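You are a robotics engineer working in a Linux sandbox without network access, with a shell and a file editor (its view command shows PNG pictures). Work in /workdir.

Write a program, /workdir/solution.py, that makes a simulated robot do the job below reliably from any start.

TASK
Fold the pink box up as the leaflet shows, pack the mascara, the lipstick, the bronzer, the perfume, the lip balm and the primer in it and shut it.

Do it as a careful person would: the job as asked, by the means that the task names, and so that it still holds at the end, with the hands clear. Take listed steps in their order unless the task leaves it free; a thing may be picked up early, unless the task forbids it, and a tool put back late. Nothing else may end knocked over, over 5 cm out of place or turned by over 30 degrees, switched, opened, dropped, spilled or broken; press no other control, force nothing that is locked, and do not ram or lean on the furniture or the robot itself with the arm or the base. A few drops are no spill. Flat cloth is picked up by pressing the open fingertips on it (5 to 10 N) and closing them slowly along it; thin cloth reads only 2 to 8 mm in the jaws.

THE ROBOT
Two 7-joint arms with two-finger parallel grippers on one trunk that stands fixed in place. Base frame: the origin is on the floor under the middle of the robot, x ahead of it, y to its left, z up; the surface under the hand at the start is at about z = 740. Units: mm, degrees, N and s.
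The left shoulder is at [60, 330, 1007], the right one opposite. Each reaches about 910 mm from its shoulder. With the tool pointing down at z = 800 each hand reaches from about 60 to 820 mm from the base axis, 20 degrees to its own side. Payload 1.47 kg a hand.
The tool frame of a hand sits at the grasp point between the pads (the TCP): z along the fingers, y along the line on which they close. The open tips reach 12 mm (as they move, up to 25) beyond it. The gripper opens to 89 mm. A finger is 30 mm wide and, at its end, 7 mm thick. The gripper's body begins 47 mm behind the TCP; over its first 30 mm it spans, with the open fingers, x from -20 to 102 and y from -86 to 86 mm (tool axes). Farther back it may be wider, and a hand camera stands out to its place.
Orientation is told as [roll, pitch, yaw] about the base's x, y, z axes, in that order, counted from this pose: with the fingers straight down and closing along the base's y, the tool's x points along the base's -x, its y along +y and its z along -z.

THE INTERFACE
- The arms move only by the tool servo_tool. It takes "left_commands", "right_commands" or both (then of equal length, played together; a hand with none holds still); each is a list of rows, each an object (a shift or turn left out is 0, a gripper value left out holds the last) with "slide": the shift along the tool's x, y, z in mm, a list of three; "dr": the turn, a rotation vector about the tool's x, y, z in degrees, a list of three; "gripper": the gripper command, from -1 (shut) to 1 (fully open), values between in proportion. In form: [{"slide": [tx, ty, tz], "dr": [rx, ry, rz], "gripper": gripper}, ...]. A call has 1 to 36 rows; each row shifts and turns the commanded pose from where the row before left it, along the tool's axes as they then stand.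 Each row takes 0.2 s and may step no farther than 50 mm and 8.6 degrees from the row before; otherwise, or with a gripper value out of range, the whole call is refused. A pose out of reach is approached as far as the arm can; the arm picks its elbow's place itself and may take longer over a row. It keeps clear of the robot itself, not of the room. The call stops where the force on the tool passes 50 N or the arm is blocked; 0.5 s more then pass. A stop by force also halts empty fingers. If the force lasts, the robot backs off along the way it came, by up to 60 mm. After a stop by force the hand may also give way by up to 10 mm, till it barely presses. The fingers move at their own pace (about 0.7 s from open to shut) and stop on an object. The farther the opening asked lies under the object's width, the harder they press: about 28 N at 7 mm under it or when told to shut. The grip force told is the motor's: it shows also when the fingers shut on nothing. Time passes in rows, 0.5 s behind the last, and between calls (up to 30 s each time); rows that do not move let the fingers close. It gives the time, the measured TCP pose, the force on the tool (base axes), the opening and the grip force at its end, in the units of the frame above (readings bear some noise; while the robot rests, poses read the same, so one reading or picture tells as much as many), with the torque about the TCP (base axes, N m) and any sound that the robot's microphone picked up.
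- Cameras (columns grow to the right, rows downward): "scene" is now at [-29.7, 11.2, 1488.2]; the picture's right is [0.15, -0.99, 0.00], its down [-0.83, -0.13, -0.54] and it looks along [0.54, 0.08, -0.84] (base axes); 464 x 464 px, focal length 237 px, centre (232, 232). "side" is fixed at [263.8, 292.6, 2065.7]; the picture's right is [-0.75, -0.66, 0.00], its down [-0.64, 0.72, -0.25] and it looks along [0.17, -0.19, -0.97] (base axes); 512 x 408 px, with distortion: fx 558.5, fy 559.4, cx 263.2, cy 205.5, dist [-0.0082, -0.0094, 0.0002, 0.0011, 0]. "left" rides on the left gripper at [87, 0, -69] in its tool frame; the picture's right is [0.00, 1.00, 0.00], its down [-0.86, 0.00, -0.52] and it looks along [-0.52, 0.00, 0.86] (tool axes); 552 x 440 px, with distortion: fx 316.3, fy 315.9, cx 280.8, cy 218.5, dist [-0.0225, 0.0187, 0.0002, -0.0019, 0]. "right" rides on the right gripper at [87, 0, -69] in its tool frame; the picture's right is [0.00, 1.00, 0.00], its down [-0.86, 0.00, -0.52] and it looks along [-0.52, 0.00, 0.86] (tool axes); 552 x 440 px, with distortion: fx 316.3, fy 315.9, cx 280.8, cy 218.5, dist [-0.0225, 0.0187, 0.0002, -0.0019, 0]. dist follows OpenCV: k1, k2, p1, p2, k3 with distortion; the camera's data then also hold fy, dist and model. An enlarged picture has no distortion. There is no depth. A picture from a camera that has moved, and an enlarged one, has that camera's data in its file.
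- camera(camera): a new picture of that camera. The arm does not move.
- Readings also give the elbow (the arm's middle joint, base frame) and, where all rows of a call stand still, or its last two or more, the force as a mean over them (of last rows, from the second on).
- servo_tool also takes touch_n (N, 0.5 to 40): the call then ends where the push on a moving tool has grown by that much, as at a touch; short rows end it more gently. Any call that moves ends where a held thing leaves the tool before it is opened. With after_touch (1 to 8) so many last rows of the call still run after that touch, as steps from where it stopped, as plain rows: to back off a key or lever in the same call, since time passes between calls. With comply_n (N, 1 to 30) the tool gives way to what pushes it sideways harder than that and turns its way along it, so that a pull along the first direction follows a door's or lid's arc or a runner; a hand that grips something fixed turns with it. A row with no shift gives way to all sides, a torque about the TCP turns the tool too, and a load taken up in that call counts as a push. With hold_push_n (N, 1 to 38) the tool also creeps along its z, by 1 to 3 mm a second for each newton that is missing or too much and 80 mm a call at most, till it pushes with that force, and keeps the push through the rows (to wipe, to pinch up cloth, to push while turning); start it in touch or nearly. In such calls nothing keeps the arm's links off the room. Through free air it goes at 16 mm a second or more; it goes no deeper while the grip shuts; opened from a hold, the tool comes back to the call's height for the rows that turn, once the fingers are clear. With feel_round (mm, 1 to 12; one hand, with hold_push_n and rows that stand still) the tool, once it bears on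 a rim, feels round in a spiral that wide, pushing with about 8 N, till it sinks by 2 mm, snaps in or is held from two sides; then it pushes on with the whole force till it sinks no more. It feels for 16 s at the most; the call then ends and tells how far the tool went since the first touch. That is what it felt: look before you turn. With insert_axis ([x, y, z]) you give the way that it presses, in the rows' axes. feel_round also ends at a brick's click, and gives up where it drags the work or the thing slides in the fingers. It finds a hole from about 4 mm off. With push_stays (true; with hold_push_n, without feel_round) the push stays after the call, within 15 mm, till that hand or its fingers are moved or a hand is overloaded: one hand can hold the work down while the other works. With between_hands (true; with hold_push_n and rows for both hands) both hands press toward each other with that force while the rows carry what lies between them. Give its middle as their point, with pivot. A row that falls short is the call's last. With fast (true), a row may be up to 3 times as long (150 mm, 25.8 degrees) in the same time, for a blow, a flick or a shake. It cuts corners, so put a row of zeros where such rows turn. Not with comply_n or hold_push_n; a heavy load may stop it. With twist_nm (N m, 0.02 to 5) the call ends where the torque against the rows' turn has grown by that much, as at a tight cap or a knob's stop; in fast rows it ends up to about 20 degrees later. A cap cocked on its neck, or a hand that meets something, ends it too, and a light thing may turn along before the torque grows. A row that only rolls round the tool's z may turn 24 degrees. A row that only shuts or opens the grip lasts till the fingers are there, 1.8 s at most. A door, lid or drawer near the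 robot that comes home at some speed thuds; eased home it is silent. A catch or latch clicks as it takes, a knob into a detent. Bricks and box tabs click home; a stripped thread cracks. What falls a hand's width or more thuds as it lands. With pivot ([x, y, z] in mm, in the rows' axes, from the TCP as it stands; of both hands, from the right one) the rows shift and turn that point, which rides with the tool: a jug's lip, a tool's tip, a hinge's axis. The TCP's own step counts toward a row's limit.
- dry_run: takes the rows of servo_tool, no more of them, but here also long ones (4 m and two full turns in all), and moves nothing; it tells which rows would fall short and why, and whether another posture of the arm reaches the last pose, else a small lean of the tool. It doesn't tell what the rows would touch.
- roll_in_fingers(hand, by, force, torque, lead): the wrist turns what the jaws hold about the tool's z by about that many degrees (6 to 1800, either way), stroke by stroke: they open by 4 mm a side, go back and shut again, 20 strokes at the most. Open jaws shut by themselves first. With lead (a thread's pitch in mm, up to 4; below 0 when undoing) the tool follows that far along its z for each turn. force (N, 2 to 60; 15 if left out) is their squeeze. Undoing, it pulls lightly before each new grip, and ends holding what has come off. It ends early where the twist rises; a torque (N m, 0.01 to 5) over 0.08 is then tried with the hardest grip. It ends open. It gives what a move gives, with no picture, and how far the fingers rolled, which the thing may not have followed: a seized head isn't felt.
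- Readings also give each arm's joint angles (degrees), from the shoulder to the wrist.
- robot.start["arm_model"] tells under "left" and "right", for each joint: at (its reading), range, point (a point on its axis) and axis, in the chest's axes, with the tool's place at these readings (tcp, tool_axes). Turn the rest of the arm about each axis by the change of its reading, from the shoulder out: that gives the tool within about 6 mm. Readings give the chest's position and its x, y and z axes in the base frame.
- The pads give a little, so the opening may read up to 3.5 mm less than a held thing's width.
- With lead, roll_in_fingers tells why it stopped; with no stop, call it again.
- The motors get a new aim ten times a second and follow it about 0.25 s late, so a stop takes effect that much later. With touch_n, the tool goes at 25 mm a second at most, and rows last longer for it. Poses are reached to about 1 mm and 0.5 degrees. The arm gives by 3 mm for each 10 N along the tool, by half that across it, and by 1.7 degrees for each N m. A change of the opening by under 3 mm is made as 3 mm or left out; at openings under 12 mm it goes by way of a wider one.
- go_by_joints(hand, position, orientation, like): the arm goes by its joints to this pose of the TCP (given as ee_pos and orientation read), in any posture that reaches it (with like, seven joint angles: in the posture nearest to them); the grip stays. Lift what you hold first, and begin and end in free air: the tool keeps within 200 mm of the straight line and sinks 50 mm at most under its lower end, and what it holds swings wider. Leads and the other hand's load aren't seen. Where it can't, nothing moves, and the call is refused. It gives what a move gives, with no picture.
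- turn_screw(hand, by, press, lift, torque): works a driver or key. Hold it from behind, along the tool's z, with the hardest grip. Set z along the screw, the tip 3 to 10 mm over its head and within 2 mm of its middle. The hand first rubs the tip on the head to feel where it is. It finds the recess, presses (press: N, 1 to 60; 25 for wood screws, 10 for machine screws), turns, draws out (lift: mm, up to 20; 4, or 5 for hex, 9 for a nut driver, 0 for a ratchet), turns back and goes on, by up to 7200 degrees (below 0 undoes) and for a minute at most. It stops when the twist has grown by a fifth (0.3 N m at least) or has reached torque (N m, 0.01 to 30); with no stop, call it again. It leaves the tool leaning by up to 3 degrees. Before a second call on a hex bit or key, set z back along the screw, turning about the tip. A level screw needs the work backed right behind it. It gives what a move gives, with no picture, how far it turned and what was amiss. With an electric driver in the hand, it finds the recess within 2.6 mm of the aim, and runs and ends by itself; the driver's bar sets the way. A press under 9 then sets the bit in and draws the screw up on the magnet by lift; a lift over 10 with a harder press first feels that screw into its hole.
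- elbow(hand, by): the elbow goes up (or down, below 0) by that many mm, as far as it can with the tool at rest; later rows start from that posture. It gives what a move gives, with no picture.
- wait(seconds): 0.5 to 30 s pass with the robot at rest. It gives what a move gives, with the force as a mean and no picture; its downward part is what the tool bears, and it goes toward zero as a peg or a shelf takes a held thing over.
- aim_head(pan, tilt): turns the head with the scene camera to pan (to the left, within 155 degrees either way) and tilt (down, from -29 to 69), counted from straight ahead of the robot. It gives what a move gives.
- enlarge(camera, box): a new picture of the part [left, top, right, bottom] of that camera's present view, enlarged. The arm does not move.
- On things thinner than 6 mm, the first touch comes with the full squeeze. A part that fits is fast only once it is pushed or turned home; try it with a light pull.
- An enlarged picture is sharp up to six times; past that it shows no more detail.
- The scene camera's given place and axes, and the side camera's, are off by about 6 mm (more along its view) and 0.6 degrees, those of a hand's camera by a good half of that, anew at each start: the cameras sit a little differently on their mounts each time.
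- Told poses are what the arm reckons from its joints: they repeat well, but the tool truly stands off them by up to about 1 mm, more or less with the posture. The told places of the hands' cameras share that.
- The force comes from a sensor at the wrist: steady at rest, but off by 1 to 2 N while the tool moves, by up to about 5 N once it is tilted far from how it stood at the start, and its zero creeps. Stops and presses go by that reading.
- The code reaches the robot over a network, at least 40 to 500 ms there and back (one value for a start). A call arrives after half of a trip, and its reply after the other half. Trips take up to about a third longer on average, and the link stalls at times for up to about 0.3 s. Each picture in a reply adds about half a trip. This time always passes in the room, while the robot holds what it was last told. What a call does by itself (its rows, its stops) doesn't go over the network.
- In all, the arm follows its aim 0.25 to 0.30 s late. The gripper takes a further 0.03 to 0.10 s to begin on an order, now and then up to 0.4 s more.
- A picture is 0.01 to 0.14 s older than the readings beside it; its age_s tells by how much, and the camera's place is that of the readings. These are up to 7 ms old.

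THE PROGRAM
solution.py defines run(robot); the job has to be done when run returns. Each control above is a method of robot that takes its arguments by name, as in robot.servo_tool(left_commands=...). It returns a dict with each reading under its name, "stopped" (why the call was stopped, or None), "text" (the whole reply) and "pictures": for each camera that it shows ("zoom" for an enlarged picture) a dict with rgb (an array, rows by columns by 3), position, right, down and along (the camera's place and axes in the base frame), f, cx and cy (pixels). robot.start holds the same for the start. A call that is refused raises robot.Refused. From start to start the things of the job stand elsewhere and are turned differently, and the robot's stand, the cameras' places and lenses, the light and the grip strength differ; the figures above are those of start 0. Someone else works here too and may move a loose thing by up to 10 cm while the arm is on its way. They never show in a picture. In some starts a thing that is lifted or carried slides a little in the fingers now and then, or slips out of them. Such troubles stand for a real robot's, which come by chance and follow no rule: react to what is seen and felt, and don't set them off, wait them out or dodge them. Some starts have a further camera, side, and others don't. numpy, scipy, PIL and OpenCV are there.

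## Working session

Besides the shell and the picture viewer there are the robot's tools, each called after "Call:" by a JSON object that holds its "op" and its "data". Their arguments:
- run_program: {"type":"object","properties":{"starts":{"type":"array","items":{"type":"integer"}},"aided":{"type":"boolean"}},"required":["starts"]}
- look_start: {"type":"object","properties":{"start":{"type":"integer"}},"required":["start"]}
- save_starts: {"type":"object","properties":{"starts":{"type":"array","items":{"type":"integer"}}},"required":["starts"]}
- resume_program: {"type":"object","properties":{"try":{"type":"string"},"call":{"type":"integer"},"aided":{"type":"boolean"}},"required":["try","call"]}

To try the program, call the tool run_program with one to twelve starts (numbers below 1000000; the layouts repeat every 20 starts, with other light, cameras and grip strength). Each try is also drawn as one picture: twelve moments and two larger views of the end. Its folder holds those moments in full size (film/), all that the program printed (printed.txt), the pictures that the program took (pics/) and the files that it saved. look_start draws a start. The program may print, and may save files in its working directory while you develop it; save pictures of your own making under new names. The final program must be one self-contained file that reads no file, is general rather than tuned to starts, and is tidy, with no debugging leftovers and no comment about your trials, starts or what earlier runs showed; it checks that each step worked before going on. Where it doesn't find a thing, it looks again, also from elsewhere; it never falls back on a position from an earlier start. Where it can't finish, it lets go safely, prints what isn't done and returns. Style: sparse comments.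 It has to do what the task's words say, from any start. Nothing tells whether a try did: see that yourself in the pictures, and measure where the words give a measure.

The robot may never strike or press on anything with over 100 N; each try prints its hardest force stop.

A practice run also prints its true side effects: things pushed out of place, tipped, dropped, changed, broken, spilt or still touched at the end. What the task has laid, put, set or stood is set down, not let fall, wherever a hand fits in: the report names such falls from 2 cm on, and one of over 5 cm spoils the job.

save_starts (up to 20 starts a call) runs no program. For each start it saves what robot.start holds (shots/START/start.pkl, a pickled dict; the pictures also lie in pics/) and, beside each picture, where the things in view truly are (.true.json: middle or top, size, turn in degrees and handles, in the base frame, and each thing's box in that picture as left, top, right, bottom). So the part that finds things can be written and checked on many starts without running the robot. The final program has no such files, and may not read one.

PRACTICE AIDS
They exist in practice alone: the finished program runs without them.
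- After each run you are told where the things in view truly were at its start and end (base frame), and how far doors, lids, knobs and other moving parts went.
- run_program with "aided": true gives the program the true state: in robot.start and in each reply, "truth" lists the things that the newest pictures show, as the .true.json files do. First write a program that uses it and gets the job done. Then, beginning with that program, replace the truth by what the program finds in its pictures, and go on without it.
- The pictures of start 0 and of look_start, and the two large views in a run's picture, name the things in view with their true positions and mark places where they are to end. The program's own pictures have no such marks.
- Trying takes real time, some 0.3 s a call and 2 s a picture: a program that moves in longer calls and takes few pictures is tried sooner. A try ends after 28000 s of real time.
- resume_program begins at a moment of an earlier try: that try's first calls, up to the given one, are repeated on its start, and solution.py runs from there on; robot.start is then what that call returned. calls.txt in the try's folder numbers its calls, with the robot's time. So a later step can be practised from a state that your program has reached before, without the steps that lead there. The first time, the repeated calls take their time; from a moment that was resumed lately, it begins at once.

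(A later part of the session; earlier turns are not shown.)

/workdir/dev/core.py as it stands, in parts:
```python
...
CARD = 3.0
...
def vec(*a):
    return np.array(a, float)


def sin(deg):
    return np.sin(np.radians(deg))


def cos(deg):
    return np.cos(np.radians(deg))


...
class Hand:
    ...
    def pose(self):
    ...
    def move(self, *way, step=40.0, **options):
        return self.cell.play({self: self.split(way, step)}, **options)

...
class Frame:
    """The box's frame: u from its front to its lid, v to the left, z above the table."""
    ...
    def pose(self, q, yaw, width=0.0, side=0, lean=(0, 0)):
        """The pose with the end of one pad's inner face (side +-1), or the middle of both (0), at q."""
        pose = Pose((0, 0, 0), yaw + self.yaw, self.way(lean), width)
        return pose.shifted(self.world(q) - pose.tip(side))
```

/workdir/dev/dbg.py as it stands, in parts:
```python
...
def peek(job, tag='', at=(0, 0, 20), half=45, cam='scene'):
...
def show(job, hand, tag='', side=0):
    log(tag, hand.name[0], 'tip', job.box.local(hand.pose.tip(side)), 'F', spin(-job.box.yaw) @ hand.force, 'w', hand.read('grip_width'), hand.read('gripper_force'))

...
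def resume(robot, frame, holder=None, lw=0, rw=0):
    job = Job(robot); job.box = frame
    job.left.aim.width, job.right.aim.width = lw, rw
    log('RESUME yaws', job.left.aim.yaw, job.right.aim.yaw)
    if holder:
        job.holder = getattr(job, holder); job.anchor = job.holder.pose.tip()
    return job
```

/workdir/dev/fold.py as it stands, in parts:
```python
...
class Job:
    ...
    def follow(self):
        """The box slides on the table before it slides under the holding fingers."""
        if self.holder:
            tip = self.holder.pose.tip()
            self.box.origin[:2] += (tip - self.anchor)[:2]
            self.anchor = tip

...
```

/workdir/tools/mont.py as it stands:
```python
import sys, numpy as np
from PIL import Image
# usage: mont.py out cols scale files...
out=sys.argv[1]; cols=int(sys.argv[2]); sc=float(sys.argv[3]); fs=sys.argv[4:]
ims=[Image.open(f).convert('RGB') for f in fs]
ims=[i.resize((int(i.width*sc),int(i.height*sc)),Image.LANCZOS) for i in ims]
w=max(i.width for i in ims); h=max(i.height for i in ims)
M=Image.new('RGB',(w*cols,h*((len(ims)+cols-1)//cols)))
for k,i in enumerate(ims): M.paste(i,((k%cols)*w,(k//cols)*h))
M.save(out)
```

```bash
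cd /workdir; ls; ls dev tools; cat dev/core.py
```

```text
__pycache__
dev
pics
runs
shots
solution.py
start0
tools
dev:
core.py
dbg.py
e1.py
e2.py
e3.py
e4.py
e5.py
e6.py
e7.py
fold.py
fold_old.txt
lib0.py

tools:
last.sh
mk.sh
mont.py
ov.py
rect.py
res.sh
top.py
import re

import numpy as np
import cv2
from scipy.spatial.transform import Rotation

TABLE = 740.0
CARD = 3.0
R_DOWN = np.diag([-1.0, 1.0, -1.0])
UP = np.array([0.0, 0.0, 1.0])


class Failed(Exception):
    pass


def vec(*a):
    return np.array(a, float)


def sin(deg):
    return np.sin(np.radians(deg))


def cos(deg):
    return np.cos(np.radians(deg))


def norm(a):
    return float(np.linalg.norm(a))


def wrap(deg):
    return (deg + 180.0) % 360.0 - 180.0


def turn(rotvec):
    return Rotation.from_rotvec(rotvec, degrees=True).as_matrix()


def spin(deg):
    return turn([0.0, 0.0, deg])


def reach(width):
    """How far the fingertips stand beyond the TCP at this opening."""
    return np.sqrt(56.7 ** 2 - ((width - 17.0) / 2) ** 2) - 31.6


class Pose:
    """TCP position, unwrapped yaw, the lean of the hand's top (degrees along x, y) and the opening."""

    def __init__(self, p, yaw, lean=(0, 0), width=0.0):
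        self.p, self.yaw, self.lean, self.width = np.array(p, float), float(yaw), np.array(lean[:2], float), float(width)

    @property
    def axes(self):
        return turn([-self.lean[1], self.lean[0], 0.0]) @ spin(self.yaw) @ R_DOWN

    def tip(self, side=0):
        return self.p + self.axes @ vec(0, side * self.width / 2, reach(self.width))

    def shifted(self, d):
        return Pose(self.p + d, self.yaw, self.lean, self.width)

    def opened(self, width):
        return Pose(self.p, self.yaw, self.lean, width)

    def toward(self, other, t):
        return Pose(self.p + t * (other.p - self.p), self.yaw + t * (other.yaw - self.yaw),
                    self.lean + t * (other.lean - self.lean), other.width)


class Hand:
    def __init__(self, cell, name):
        self.cell, self.name = cell, name
        self.sign = 1 if name == "left" else -1
        self.zero = np.zeros(3)
        self.aim = None
        self.aim = self.pose

    def read(self, what):
        return self.cell.state[f"{self.name}_{what}"]

    @property
    def pose(self):
        p = np.array(self.read("ee_pos"), float)
        R = Rotation.from_euler("xyz", self.read("orientation"), degrees=True).as_matrix()
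        top = R[:, 2]
        lean = top[:2] / max(norm(top[:2]), 1e-9) * np.degrees(np.arccos(np.clip(top[2], -1, 1)))
        flat = turn([-lean[1], lean[0], 0.0]).T @ R
        yaw = np.degrees(np.arctan2(flat[1, 0], flat[0, 0]))
        near = self.aim.yaw if self.aim else self.sign * (165 + self.read("joint angles")[6])
        return Pose(p, near + wrap(yaw - near), lean, self.read("grip_width"))

    @property
    def force(self):
        return np.array(self.read("wrist_force"), float) - self.zero

    def tare(self):
        self.zero = np.array(self.read("wrist_force"), float)

    def sync(self):
        self.aim = self.pose.opened(self.aim.width)

    def split(self, way, step):
        out, last = [], self.aim
        for goal in way:
            angle = abs(goal.yaw - last.yaw) + norm(goal.lean - last.lean)
            n = int(max(1, np.ceil(norm(goal.p - last.p) / step - 1e-6), np.ceil(angle / 8.4)))
            out += [last.toward(goal, (i + 1) / n) for i in range(n)]
            last = goal
        return out

    def rows(self, poses):
        out, last = [], self.aim
        for q in poses:
            R = last.axes
            out.append({"slide": (R.T @ (q.p - last.p)).tolist(),
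                        "dr": Rotation.from_matrix(R.T @ q.axes).as_rotvec(degrees=True).tolist(),
                        "gripper": float(np.clip(q.width / 44.5 - 1, -1, 1))})
            last = q
        return out

    def move(self, *way, step=40.0, **options):
        return self.cell.play({self: self.split(way, step)}, **options)

    def shift(self, d, **options):
        return self.move(self.aim.shifted(d), **options)

    def press(self, d, force, most, first=0.0, stiffness=2.0):
        """Go along d, by the given way at most, till the steady push there is about the force."""
        gone, step = 0.0, first
        while True:
            if step:
                self.shift(step * d, step=2.5)
                gone += step
            missing = force + self.force @ d
            if missing < 1.0:
                return True
            step = min(most - gone, 4.0, max(missing / stiffness, 2.0 if missing > force - 1.0 else 0.0))
            if step < 0.2:
                return False

    def arrive(self, goal, within=0.6, most=25.0):
        """Make up for the arm's give until the tool really stands at the goal."""
        for _ in range(4):
            miss = goal.p - self.pose.p
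            if norm(miss) < within or norm(self.force) > most:
                break
            self.shift(miss * min(1.0, 6.0 / norm(miss)), step=3.0)


class Cell:
    def __init__(self, robot):
        self.robot, self.state = robot, robot.start
        self.left, self.right = Hand(self, "left"), Hand(self, "right")

    def play(self, plan, carrying=False, **options):
        """Run the hands through their lists of poses; gives the reason of a stop, if any."""
        count, first = max(len(poses) for poses in plan.values()), 0
        while first < count:
            last = min(first + 36, count)
            part = {hand: (poses + [poses[-1]] * count)[first:last] for hand, poses in plan.items()}
            self.state = self.robot.servo_tool(**{f"{hand.name}_commands": hand.rows(poses) for hand, poses in part.items()}, **options)
            stopped, text = self.state["stopped"], self.state["text"]
            short = "out of reach" in text
            note(self)
            for hand in (self.left, self.right):
                if hand in part:
                    hand.aim = part[hand][-1]
                if stopped or short or hand not in part or "hold_push_n" in options:
                    hand.sync()
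            if short and not stopped:
                raise Failed("a pose is out of reach")
            if stopped and (carrying or "held thing" not in stopped):
                return stopped
            if stopped:
                row = re.search(r"in row (\d+)", text)
                done = first + (int(row.group(1)) - 1 if row else last - first - 1)
                plan = {hand: hand.split(poses[min(done, len(poses) - 1):][:1], 10.0) + poses[done + 1:] for hand, poses in plan.items()}
                count, last = max(len(poses) for poses in plan.values()), 0
            first = last
        return None


class Frame:
    """The box's frame: u from its front to its lid, v to the left, z above the table."""

    def __init__(self, x, y, yaw):
        self.origin, self.yaw = vec(x, y, TABLE), float(yaw)

    def toward(self, other, t):
        return Frame(*(self.origin + t * (other.origin - self.origin))[:2], self.yaw + t * (other.yaw - self.yaw))

    def way(self, d):
        return spin(self.yaw) @ vec(*d, *[0] * (3 - len(d)))

    def world(self, q):
        return self.origin + self.way(q)

    def local(self, p):
        return spin(-self.yaw) @ (p - self.origin)

    def pose(self, q, yaw, width=0.0, side=0, lean=(0, 0)):
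        """The pose with the end of one pad's inner face (side +-1), or the middle of both (0), at q."""
        pose = Pose((0, 0, 0), yaw + self.yaw, self.way(lean), width)
        return pose.shifted(self.world(q) - pose.tip(side))
```

```bash
cd /workdir; cat dev/fold.py; cat dev/dbg.py; cat dev/e6.py; cat tools/res.sh tools/mk.sh tools/last.sh
```

```text
SAFE = 110.0
FACE, PAD = 15.5, 6.5


class Job:
    def __init__(self, robot):
        self.cell = Cell(robot)
        self.left, self.right = self.cell.left, self.cell.right
        self.box = None
        self.holder, self.anchor = None, None

    def travel(self, hand, goal, height=SAFE):
        """Up, across and down to the goal, with the fingertips over the given height on the way."""
        hand.sync()
        def over(pose):
            return pose.shifted(UP * max(0.0, TABLE + height - pose.tip()[2]))
        way = [over(hand.aim)] * 2 if hand.aim.tip()[2] < TABLE + height - 1 else []
        way.append(over(goal))
        guard = goal.shifted(UP * max(0.0, TABLE + min(height, 65) - goal.tip()[2]))
        if hand.move(*way, way[-1], guard, guard):
            raise Failed(f"the {hand.name} hand met something on its way")
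        hand.tare()
        if norm(guard.p - goal.p) > 0.5 and hand.move(goal, step=5.0, touch_n=5):
            raise Failed(f"the {hand.name} hand came down on something")

    def park(self, hand, height=SAFE):
        self.travel(hand, Pose((400, 420 if hand.sign > 0 else -200, TABLE + 160), hand.aim.yaw, width=hand.aim.width), height)

    def hold(self, hand, u, v, yaw, force=32.0, width=0.0, lean=(0, 0), level=CARD, height=SAFE):
        self.travel(hand, self.box.pose((u, v, level + 7), yaw, width, lean=lean), height)
        if not hand.press(-UP, 4.0, 14.0, 8.5, 3.3):
            raise Failed("there is nothing to hold down")
        self.holder, self.anchor = hand, hand.pose.tip()
        axis = hand.aim.axes.T @ -UP
        self.cell.play({hand: [hand.aim] * 4}, hold_push_n=force, push_stays=True, insert_axis=axis.tolist(), comply_n=2)
        self.follow()
        show(self, hand, 'hold')

    def follow(self):
        """The box slides on the table before it slides under the holding fingers."""
        if self.holder:
            tip = self.holder.pose.tip()
            self.box.origin[:2] += (tip - self.anchor)[:2]
            self.anchor = tip

    def let_go(self):
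        hand, self.holder = self.holder, None
        hand.sync()
        hand.shift(12 * UP, step=3.0)

    def slide(self, way):
        """Drag the flat blank through the frames, with a hand on each side wall."""
        hands = (self.left, self.right)
        def on(frame, hand, z):
            return frame.pose((0, hand.sign * 120, z), hand.sign * 180)
        level = {}
        for hand in hands:
            self.travel(hand, on(self.box, hand, CARD + 7))
        for hand in hands:
            if not hand.press(-UP, 4.0, 14.0, 8.5, 3.3):
                raise Failed("the blank is not there")
            level[hand] = hand.pose.tip()[2] - TABLE - 3.5
        plan, last = {hand: [on(self.box, hand, level[hand])] * 3 for hand in hands}, self.box
        for goal in way:
            n = int(1 + (norm(goal.origin - last.origin) + 2.2 * abs(goal.yaw - last.yaw)) // 9)
            for t in np.linspace(0, 1, n + 1)[1:]:
                for hand in hands:
                    plan[hand].append(on(last.toward(goal, t), hand, level[hand]))
            last = goal
        self.cell.play(plan)
        for hand in hands: show(self, hand, 'slid')
        self.cell.play({hand: [on(last, hand, z) for z in (3, 8, 30)] for hand in hands})
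        self.box = last

    def raise_edge(self, hand, hinge, out, length, yaw, squeeze=12.0):
        """Raise a flat panel to 45 degrees by friction on its cut edge. Gives how the fingers' leading corner is placed from there on."""
        hinge, out = vec(*hinge, 0), vec(*out, 0)
        def corner(r, z, yaw=yaw):
            across = abs(out @ vec(cos(yaw), sin(yaw), 0))
            return self.box.pose(hinge + out * (r + FACE * across + PAD * np.sqrt(1 - across ** 2)) + z * UP, yaw)
        for attempt in range(3):
            self.follow()
            self.travel(hand, corner(length + 6, 7), SAFE if attempt == 0 else 60)
            hand.press(-UP, 2.0, 9.0, 7.0, 3.3)
            show(self, hand, 'table')
            inward = -self.box.way(out)
            hand.shift(9 * inward, step=2.5)
            for _ in range(8):
                down = max(0.0, hand.force[2])
                missing = squeeze + 3 * attempt + hand.force @ inward + 0.7 * down
                if missing < 1.5:
                    break
                hand.shift(min(4.0, missing / 2.2) * inward + max(0.0, down - 2.0) / 4.5 * UP, step=2.0)
            self.follow()
            show(self, hand, 'edge')
            felt = (self.box.local(hand.pose.tip()) - hinge) @ out - FACE - length
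            log('felt', felt)
            if abs(felt) < 7:
                give = hand.aim.p - corner(length + felt, 0).p
                hand.move(*[corner(felt + length * cos(a), length * sin(a)).shifted(give) for a in np.linspace(0, 45, 6 + int(length / 6))[1:]])
                show(self, hand, 'lifted')
                if norm(hand.force) > 1.8:
                    return lambda r, z, yaw=yaw, slack=0.0: corner(r + felt, z, yaw).shifted(give * slack)
            hand.shift(10 * UP - 10 * inward, step=5.0)
        raise Failed("a panel would not come up")

    def crease(self, hand, hinge, out, length, yaw, angle, squeeze=12.0):
        """Raise a flat panel and bend it over to the angle, as it springs back by half."""
        corner = self.raise_edge(hand, hinge, out, length, yaw, squeeze)
        def behind(a):
            r = np.interp(a, [50, 90], [length, length - 12])
            z = r * sin(a) + CARD / 2 * (1 - cos(a))
            return corner((z * cos(a) / sin(a) if a > 90 else length * cos(a)) + CARD / 2 * sin(a), z, slack=np.interp(a, [50, 90], [1, 0]))
        hand.move(*[behind(a) for a in np.arange(50, angle + 1, 5)], step=8.0)
        show(self, hand, 'over'); peek(self, 'over', (*hinge, 10))
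        hand.move(*[behind(a) for a in np.linspace(angle, 90, 6)[1:]], corner(25, length - 12), step=8.0)
        peek(self, 'free', (*hinge, 10))

    def fold_ear(self, s, end, angle):
        hand = self.left if s > 0 else self.right
        hinge = vec(end * 68.7, s * 104, 15)
        def finger(a, gap=0.0):
            along, normal = vec(end * cos(a), -s * sin(a), 0), vec(end * sin(a), s * cos(a), 0)
            size = max(15.5 * abs(normal[1]) + 6.5 * abs(normal[0]), 8 * abs(normal[1]) + 13 * abs(normal[0]))
            return self.box.pose(hinge + 30 * along + (CARD / 2 + size + gap) * normal, s * 270)
        self.follow()
        self.travel(hand, finger(0, 24), 75)
        hand.move(*[finger(a) for a in np.linspace(0, angle, 16)], step=8.0)
        show(self, hand, 'ear')
        peek(self, 'ear', hinge)
        hand.move(*[finger(a) for a in np.linspace(angle, 55, 6)[1:]], step=12.0)
        peek(self, 'ear free', hinge)

    def roll_front(self):
        hand = self.left
        corner = self.raise_edge(hand, (-72, 25), (-1, 0), 89.0, 180, 10.0)
        def lift(a):
            z = np.interp(a, [45, 65], [89, 76]) * sin(a) + CARD / 2 * (1 - cos(a))
            pose = corner(89 * cos(a) + np.interp(a, [65, 80], [1.5, 4.5]), z, np.interp(a, [65, 80], [180, 270]), np.interp(a, [45, 70], [1, 0]))
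            return pose.shifted(self.box.way((0, np.interp(a, [65, 88], [0, 40]))))
        def roll(b):
            along, normal = vec(sin(b), 0, cos(b)), vec(-cos(b), 0, sin(b))
            size = max(6.5 * abs(cos(b)), 13 * cos(b) - 8 * sin(b))
            pivot = vec(np.interp(b, [0, 30, 70, 130], [-72, -65, -65, -69]), 65, 44.5)
            return self.box.pose(pivot + 31 * along + (CARD / 2 + size) * normal, 270)
        def stage(tag, way, hand=hand):
            hand.move(*way, step=8.0); self.follow(); show(self, hand, tag); peek(self, tag, cam=hand.name)
        stage('lift 88', [lift(a) for a in np.linspace(45, 88, 15)[1:]])
        for b0, b1 in ((0, 45), (45, 70), (70, 95), (95, 115)):
            stage('roll %d' % b1, [roll(b) for b in np.arange(b0, b1 + 1, 5.0)])
        if STOP: return

    def lock_front(self):
        hand, other = self.left, self.right
        def stage(tag, way, hand=hand):
            hand.move(*way, step=8.0); self.follow(); show(self, hand, tag); peek(self, tag, cam=hand.name)
        def jaw(b, width=None):
            u, z = -68.5 + 30 * sin(b) - 1.5 * cos(b), 44.5 + 30 * cos(b) + 1.5 * sin(b)
            return self.box.pose((u, -62, z), -270, width or u + 74.5, -1)
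        self.let_go(); peek(self, 'free', cam='left'); show(self, hand, 'free')
        self.travel(other, jaw(112, 52).shifted(6 * UP), 70)
        stage('land', [jaw(112, 52), jaw(120, 42), jaw(125)], other)
        stage('leave', [hand.aim.shifted(60 * UP), hand.aim.shifted(60 * UP + self.box.way((0, 100)))])
        stage('jaw 150', [jaw(b) for b in np.arange(130, 151, 5)], other)
        stage('jaw 170', [jaw(b) for b in np.arange(155, 171, 5)], other)
        stage('pinch', [self.box.pose((-68.5, -62, 15), -270, 6)] * 4, other)
        stage('open', [self.box.pose((-68.5, -62, 15), -270, 40)] * 4, other)
        peek(self, 'end', (-70, 0, 30), 45)
STOP = True

np.set_printoptions(suppress=True, precision=1)
NCALL = [0]
def log(*a):
    with open('log.txt', 'a') as f: print(*a, file=f)
def note(cell):
    t = cell.state['text']
    extra = [l for l in t.split('\n') if not l.startswith(('clock', 'left_', 'right_', 'chest', 'head', 'stops so', 'left joints', 'right joints')) and 'changed by as much as was asked' not in l]
    if extra: log('   #', ' | '.join(e[:160] for e in extra))
SH = {'right': 'R', 'left': 'L', 'back': 'b', 'front': 'f'}
def angles(r):
    return ' '.join('%s=%.0f' % (''.join(SH.get(w, w) for w in t['name'][9:].split()), t['now']) for t in sorted(r.get('truth', []), key=lambda t: t['name']) if 'now' in t)
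def boxof(r):
    return [(t['centre'], t['yaw'], t['tilt']) for t in r.get('truth', []) if t['name'] == 'pink box']
def pinhole(cam, P):
    d = np.asarray(P, float) - np.array(cam['position'])
    z = d @ np.array(cam['along'])
    return np.stack([cam['cx'] + cam['f'] * (d @ np.array(cam['right'])) / z, cam['cy'] + cam.get('fy', cam['f']) * (d @ np.array(cam['down'])) / z], -1)
CAMS = {}
def peek(job, tag='', at=(0, 0, 20), half=45, cam='scene'):
    robot = job.cell.robot
    if cam in ('left', 'right'):
        r = robot.camera(camera=cam)
    else:
        if cam not in CAMS: CAMS[cam] = robot.start['pictures'].get(cam) or robot.camera(camera=cam)['pictures'][cam]
        u, v = pinhole(CAMS[cam], job.box.world(at))
        r = robot.enlarge(camera=cam, box=[int(u - half), int(v - half), int(u + half), int(v + half)])
    log('SEE', tag, 't=%.0f' % job.cell.state['clock'], angles(r), boxof(r))
    return r
def true_frame(r):
    for t in r.get('truth', []):
        if t['name'] == 'pink box':
            c = t['centre']; yaw = t['yaw'] + 90
            for s in r['truth']:
                if s['name'] in ('pink box front wall', 'pink box back wall'):
                    a = np.array(s['axis']); a = a * np.sign(a[1]); yaw = (yaw + 2 * np.degrees(np.arctan2(-a[0], a[1]))) / 3; break
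            return Frame(c[0], c[1], yaw)
def show(job, hand, tag='', side=0):
    log(tag, hand.name[0], 'tip', job.box.local(hand.pose.tip(side)), 'F', spin(-job.box.yaw) @ hand.force, 'w', hand.read('grip_width'), hand.read('gripper_force'))

def retruth(job):
    r = job.cell.robot.camera(camera='scene'); f = true_frame(r)
    if f is None: f = true_frame(job.cell.robot.camera(camera='side'))
    log('FRAME', job.box and (job.box.origin[:2], round(job.box.yaw, 1)), '->', f.origin[:2], round(f.yaw, 1), angles(r))
    job.box = f
    if job.holder: job.anchor = job.holder.pose.tip()

def resume(robot, frame, holder=None, lw=0, rw=0):
    job = Job(robot); job.box = frame
    job.left.aim.width, job.right.aim.width = lw, rw
    log('RESUME yaws', job.left.aim.yaw, job.right.aim.yaw)
    if holder:
        job.holder = getattr(job, holder); job.anchor = job.holder.pose.tip()
    return job

def run(robot):
    job = resume(robot, Frame(451, 210, 2.2), 'right', 0, 0)
    L, R = job.left, job.right
    job.roll_front()
#!/bin/bash
cd /workdir; d=$(tools/last.sh); echo $d; cat $(find $d -name log.txt); grep -a -A12 Traceback $d/printed.txt
rm -f pics/m.png; f=$(ls $d/pics/*.png 2>/dev/null| grep -v 000_); [ -n "$f" ] && python3 tools/mont.py pics/m.png ${1:-4} ${2:-0.8} $f
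#!/bin/bash
cd /workdir; cat dev/core.py dev/dbg.py $(ls dev/vision.py 2>/dev/null) dev/fold.py dev/$1.py > solution.py; python3 -m py_compile solution.py
#!/bin/bash
ls -d /workdir/runs/* | sort -t/ -k4 -n | tail -1
```

```bash
cd /workdir; tools/mk.sh e6; cat dev/e7.py; cat runs/026_start0/calls.txt | tail -30
```

```text
def run(robot):
    job = resume(robot, Frame(376, 209, -1.8), 'left', 30, 0)
    L, R = job.left, job.right
    play = job.cell.play
    def spy(plan, **k):
        r = play(plan, **k)
        for h in plan:
            log(h.name, len(plan[h]), k, 'aim', h.aim.p, round(h.aim.yaw, 1), h.aim.lean, 'is', h.pose.p, round(h.pose.yaw, 1), h.pose.lean, h.read('joint angles'))
        log(job.cell.state['text'][-400:].replace('\n', ' | '))
        return r
    job.cell.play = spy
    log(R.pose.p, R.pose.yaw, R.pose.lean)
    job.travel(R, job.box.pose((-150, -200, 130), -90, 45))
    job.travel(R, job.box.pose((-174, -20, 7), -90, 45, 1))
    R.shift(-7.5 * UP, step=2.5)
    R.shift(0 * UP, step=2.5)
86 155.4 s servo_tool
87 156.2 s servo_tool
88 157.1 s servo_tool
89 157.9 s servo_tool
90 159.7 s servo_tool
91 160.8 s servo_tool
92 161.6 s servo_tool
93 161.6 s camera
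94 164.6 s servo_tool
95 168.1 s servo_tool
96 170.9 s servo_tool
97 172.3 s servo_tool
98 173.7 s servo_tool
99 173.7 s camera
100 176.2 s servo_tool
101 179.2 s servo_tool
102 180.4 s servo_tool
103 182.0 s servo_tool
104 183.4 s servo_tool
105 184.2 s servo_tool
106 192.0 s servo_tool
107 192.1 s camera
108 194.7 s servo_tool
109 194.8 s camera
110 196.6 s servo_tool
111 196.7 s camera
112 198.5 s servo_tool
113 198.5 s camera
114 200.2 s servo_tool
115 200.2 s camera
```

View /workdir/pics/leaf.png

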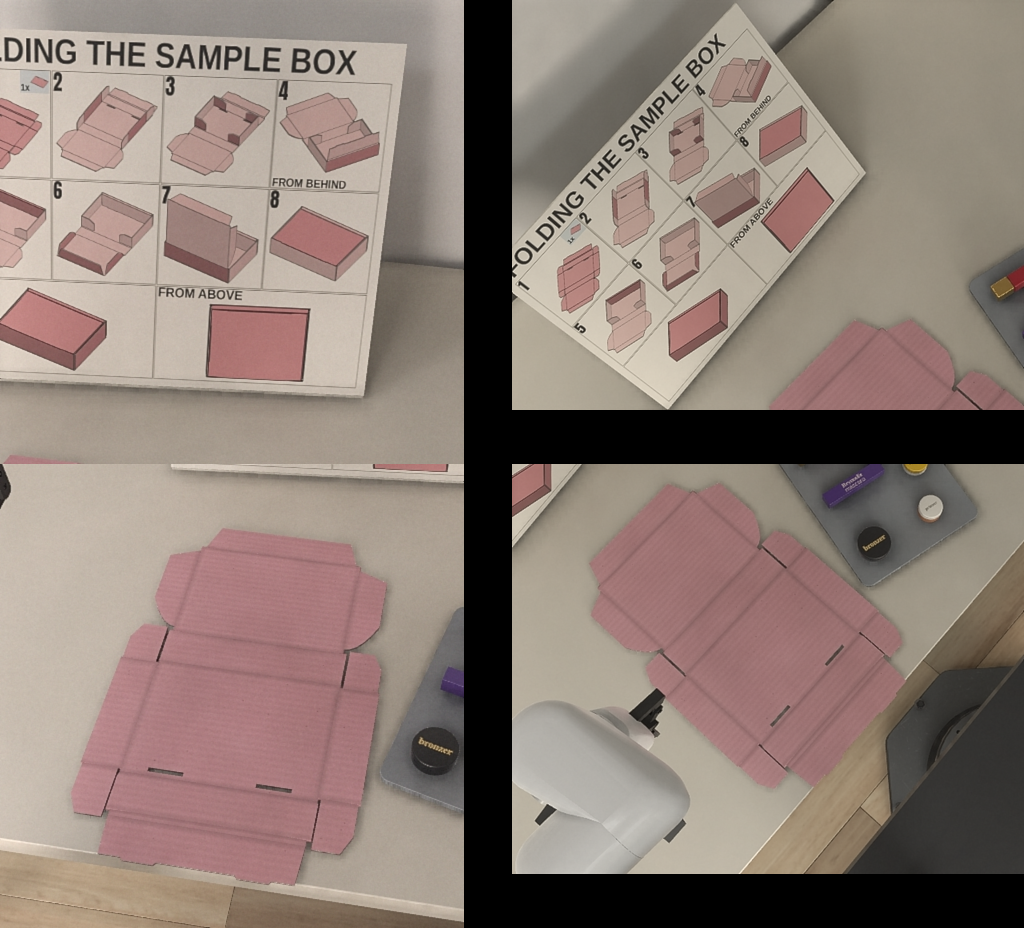

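View /workdir/pics/blank.png

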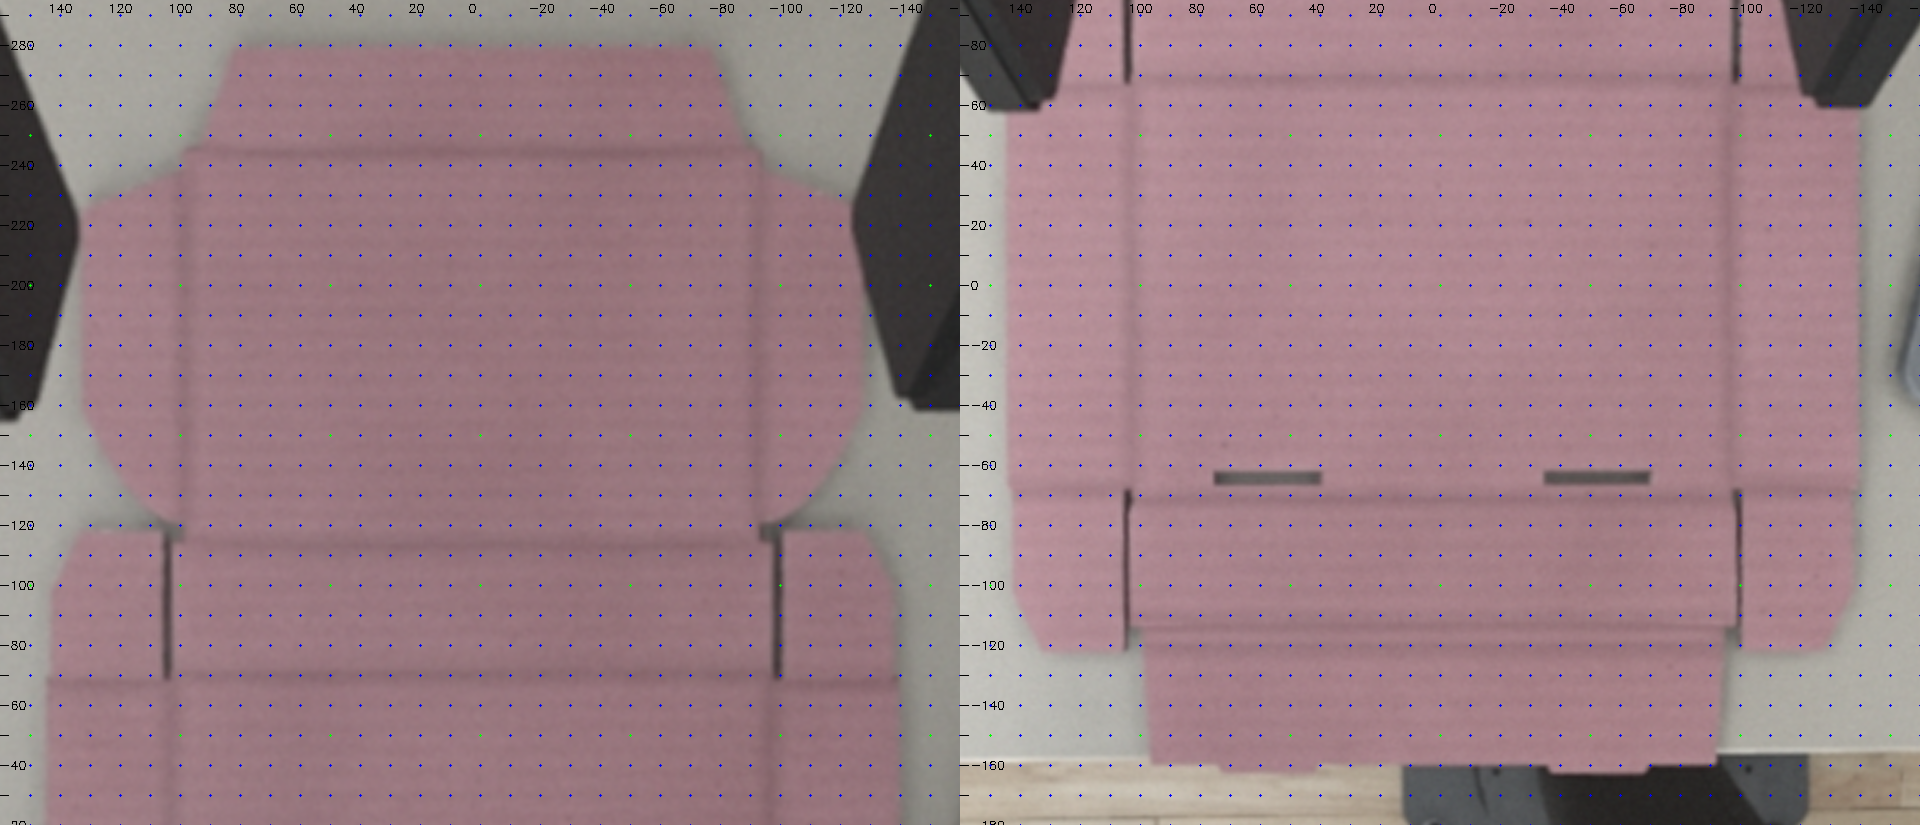

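Call:
{"op": "resume_program", "data": {"try": "026_start0", "call": 99, "aided": true}}

```text
start 0: the program ran to its end; ended at 221 s after 30 calls; force stops 0; side effects: sample box is still touched; sample box inner is still touched; picture: runs/027_start0/film.png
truly, at the start (base frame, mm): pink box middle [430.0, 180.0, 741.0], turned -91.0 degrees; mascara middle [505.0, -78.0, 757.0], turned -105.0 degrees; pink box inside top [431.0, 180.0, 743.0], turned -91.0 degrees; lipstick middle [582.0, -86.0, 758.0], turned -105.0 degrees; bronzer middle [425.0, -30.0, 757.0], turned -105.0 degrees; perfume middle [558.0, -177.0, 761.0], turned -105.0 degrees; lip balm middle [460.0, -163.0, 758.0], turned -105.0 degrees; primer middle [398.0, -122.0, 760.0], turned -105.0 degrees; pink box right side middle [428.0, 57.0, 741.0], turned to 0.0 degrees (shut 90.0, open 0.0); pink box back wall middle [523.0, 179.0, 741.0], turned to -0.0 degrees (shut 90.0, open 0.0); pink box right back ear middle [521.0, 56.0, 741.0], turned to 0.0 degrees (shut 90.0, open 0.0); pink box front wall middle [336.0, 181.0, 741.0], turned to -0.0 degrees (shut 90.0, open 0.0); pink box right front ear middle [333.0, 58.0, 741.0], turned to 0.0 degrees (shut 90.0, open 0.0); pink box wall top middle [311.0, 181.0, 741.0], turned to -0.0 degrees (shut 90.0, open 0.0); small work board middle [486.0, -104.0, 744.0], turned -105.0 degrees; pink box inner wall middle [287.0, 181.0, 741.0], turned to -0.0 degrees (shut 90.0, open 0.0)
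truly, at the end (base frame, mm): pink box middle [461.0, 217.0, 741.0], turned -91.0 degrees; mascara middle [505.0, -78.0, 757.0], turned -105.0 degrees; pink box inside top [463.0, 217.0, 743.0], turned -91.0 degrees; lipstick middle [582.0, -86.0, 758.0], turned -105.0 degrees; bronzer middle [425.0, -30.0, 757.0], turned -105.0 degrees; perfume middle [558.0, -177.0, 761.0], turned -105.0 degrees; lip balm middle [460.0, -163.0, 758.0], turned -105.0 degrees; primer middle [398.0, -122.0, 760.0], turned -105.0 degrees; pink box right back ear middle [537.0, 129.0, 768.0], turned to 68.1 degrees (shut 90.0, open 0.0); pink box left front ear middle [414.0, 306.0, 768.0], turned to 132.7 degrees (shut 90.0, open 0.0); pink box inner wall middle [424.0, 218.0, 791.0], turned to 14.7 degrees (shut 90.0, open 0.0); pink box back wall middle [555.0, 215.0, 742.0], turned to 0.1 degrees (shut 90.0, open 0.0); pink box wall top middle [400.0, 218.0, 786.0], turned to 53.9 degrees (shut 90.0, open 0.0); pink box right side middle [459.0, 109.0, 762.0], turned to 73.9 degrees (shut 90.0, open 0.0); pink box left side middle [464.0, 324.0, 762.0], turned to 74.0 degrees (shut 90.0, open 0.0); pink box front wall middle [393.0, 218.0, 763.0], turned to 99.5 degrees (shut 90.0, open 0.0)
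truly, parts that move: pink box right side turns from 90 (shut) to 0 (open) degrees: 0 at the start, 0 to 73.9 on the way, 73.9 at the end; pink box back wall turns from 90 (shut) to 0 (open) degrees: -0 at the start, -0 to 0.1 on the way, 0.1 at the end; pink box right back ear turns from 90 (shut) to 0 (open) degrees: 0 at the start, 0 to 68.3 on the way, 68.1 at the end; pink box front wall turns from 90 (shut) to 0 (open) degrees: -0 at the start, -0 to 99.5 on the way, 99.5 at the end; pink box right front ear turns from 90 (shut) to 0 (open) degrees: 0 at the start, 0 to 73.9 on the way, 73.9 at the end; pink box wall top turns from 90 (shut) to 0 (open) degrees: -0 at the start, -0.2 to 53.9 on the way, 53.9 at the end; pink box inner wall turns from 90 (shut) to 0 (open) degrees: -0 at the start, -0.1 to 14.7 on the way, 14.7 at the end; pink box left front ear turns from 90 (shut) to 0 (open) degrees: 67.9 at the start, 67.6 to 132.7 on the way, 132.7 at the end
```

```bash
cd /workdir; tools/res.sh 3 0.9
```

```text
/workdir/runs/027_start0
RESUME yaws 181.9998254668533 -267.9030543835659
table l tip [-180.9   24.7   -0.4] F [-0.3  0.2  1.8] w 0.0 22.7
edge l tip [-176.9   25.9   -0.1] F [-12.6   1.    5.8] w 0.0 22.4
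felt 0.38443561715260444
lifted l tip [-144.1   24.1   64.3] F [-0.3 -0.1  0. ] w 0.0 22.8
table l tip [-181.7   24.4   -0.2] F [-0.2  0.1  3.7] w 0.0 23.1
edge l tip [-175.    27.8   -0.1] F [-13.5   2.8   2.2] w 0.0 22.2
felt -1.4974381497121385
lifted l tip [-142.3   25.2   65.1] F [-4.8  1.2  1.9] w 0.0 22.1
lift 88 l tip [-85.2  61.9  79.5] F [-2.9 -3.1  4.8] w 0.0 22.8
SEE lift 88 t=212 bwall=0 fwall=59 innerwall=13 Lfear=74 Rbear=68 Rfear=74 Rside=66 walltop=33 [([462.0, 217.0, 741.0], -91.0, 0)]
roll 45 l tip [-46.1  64.6  72.6] F [-0.8  0.5  3.9] w 0.0 22.9
SEE roll 45 t=215 bwall=0 fwall=88 innerwall=11 Lfear=99 Lside=66 Rbear=68 Rside=66 walltop=36 [([462.0, 217.0, 741.0], -91.0, 0)]
roll 70 l tip [-35.   64.1  62.6] F [-1.4 -1.1  6.7] w 0.0 23.1
SEE roll 70 t=217 bwall=0 fwall=98 innerwall=11 Lfear=117 Lside=69 Rbear=68 Rside=69 walltop=39 [([462.0, 217.0, 741.0], -91.0, 0)]
roll 95 l tip [-30.1  64.   54.3] F [-0.4 -0.9 17.3] w 0.0 23.1
SEE roll 95 t=219 bwall=0 fwall=99 innerwall=14 Lfear=129 Lside=72 Rbear=68 Rside=72 walltop=51 [([461.0, 217.0, 741.0], -91.0, 0)]
roll 115 l tip [-29.   63.7  52.3] F [-2.9  1.6 31.2] w 0.0 22.0
SEE roll 115 t=221 bwall=0 fwall=100 innerwall=15 Lfear=133 Lside=74 Rbear=68 Rside=74 walltop=54 [([461.0, 217.0, 741.0], -91.0, 0)]
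```

View /workdir/pics/m.png

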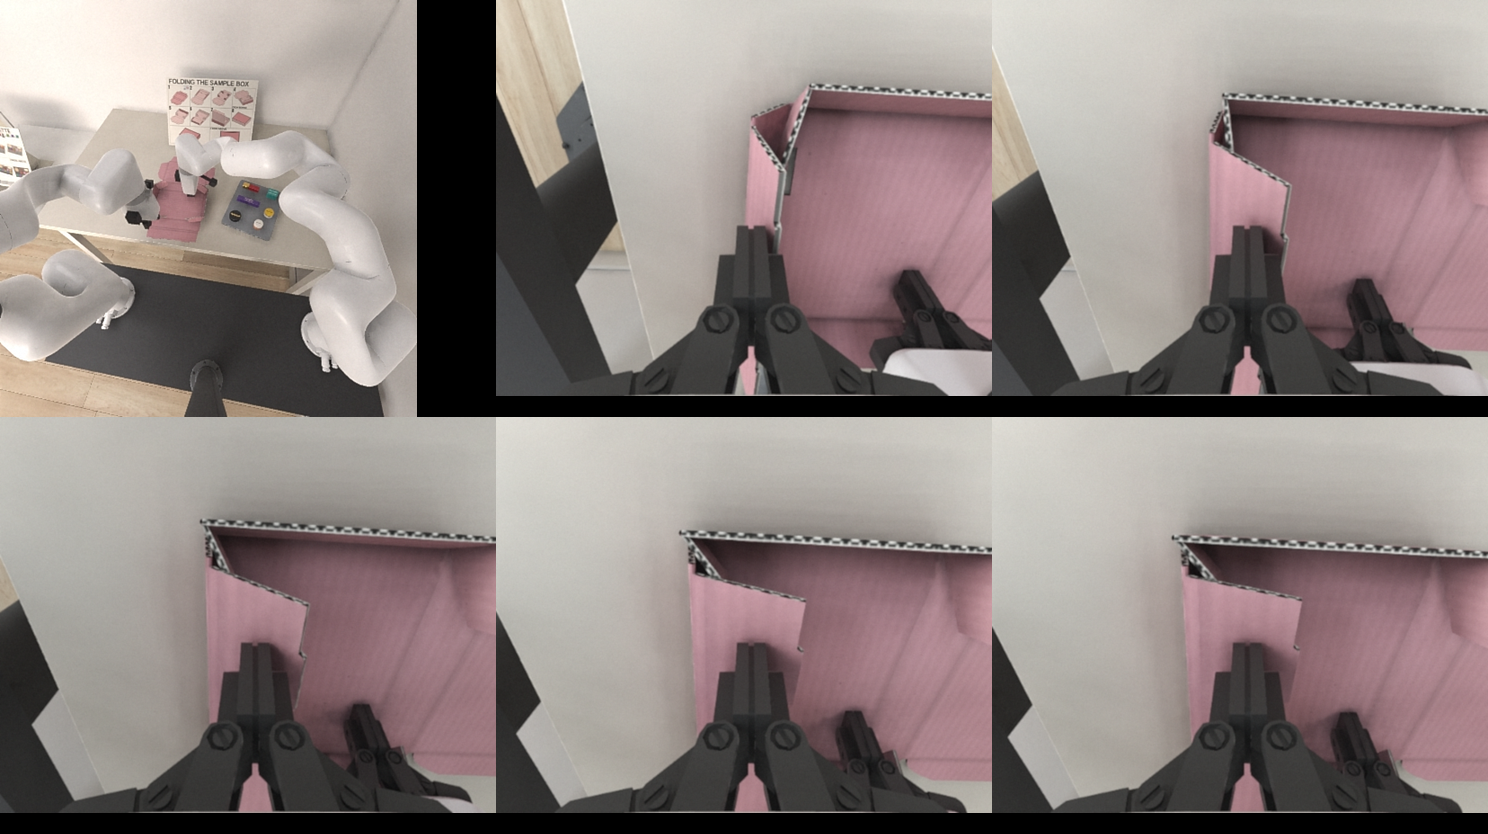

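```bash
cd /workdir; tail -34 runs/027_start0/calls.txt
```

```text
96 170.9 s servo_tool
97 172.3 s servo_tool
98 173.7 s servo_tool
99 173.7 s camera
100 176.2 s servo_tool
101 179.2 s servo_tool
102 180.5 s servo_tool
103 181.5 s servo_tool
104 182.9 s servo_tool
105 183.9 s servo_tool
106 184.7 s servo_tool
107 185.5 s servo_tool
108 189.9 s servo_tool
109 191.2 s servo_tool
110 192.6 s servo_tool
111 195.3 s servo_tool
112 196.6 s servo_tool
113 197.4 s servo_tool
114 198.8 s servo_tool
115 200.0 s servo_tool
116 201.0 s servo_tool
117 201.8 s servo_tool
118 202.6 s servo_tool
119 207.0 s servo_tool
120 212.4 s servo_tool
121 212.5 s camera
122 215.2 s servo_tool
123 215.3 s camera
124 217.1 s servo_tool
125 217.2 s camera
126 219.0 s servo_tool
127 219.1 s camera
128 220.7 s servo_tool
129 220.8 s camera
```

```bash
cd /workdir; cat > dev/e8.py <<'EOF'

def run(robot):
    job = resume(robot, Frame(461.5, 217, -1), 'right', 0, 0)
    L, R = job.left, job.right
    hand = L
    show(job, L, 'start')
    def roll(b, wall, d=31):
        along, normal = vec(sin(b), 0, cos(b)), vec(-cos(b), 0, sin(b))
        size = max(6.5 * abs(cos(b)), 13 * cos(b) - 8 * sin(b))
        pivot = vec(-72 - 43 * cos(wall), 65, 1.5 + 43 * sin(wall))
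        return job.box.pose(pivot + d * along + (CARD / 2 + size) * normal, 270)
    def stage(tag, way, hand=hand):
        hand.move(*way, step=8.0); job.follow(); show(job, hand, tag); peek(job, tag, cam=hand.name)
    stage('45', [roll(b, np.interp(b, [15, 45], [70, 90]), 36) for b in np.arange(20, 46, 5.0)])
    stage('65', [roll(b, 90, 36) for b in np.arange(50, 66, 5.0)])
    stage('75', [roll(b, np.interp(b, [65, 75], [90, 80]), 36) for b in np.arange(67.5, 76, 2.5)])
    stage('85', [roll(b, 80, 36) for b in np.arange(80, 86, 5.0)])
    stage('95', [roll(b, 80, 36) for b in np.arange(90, 96, 5.0)])
    stage('105', [roll(b, 80, 36) for b in np.arange(100, 106, 5.0)])
    stage('120', [roll(b, 80, 36) for b in np.arange(110, 121, 5.0)])
EOF
tools/mk.sh e8
```

```text
(no output)
```

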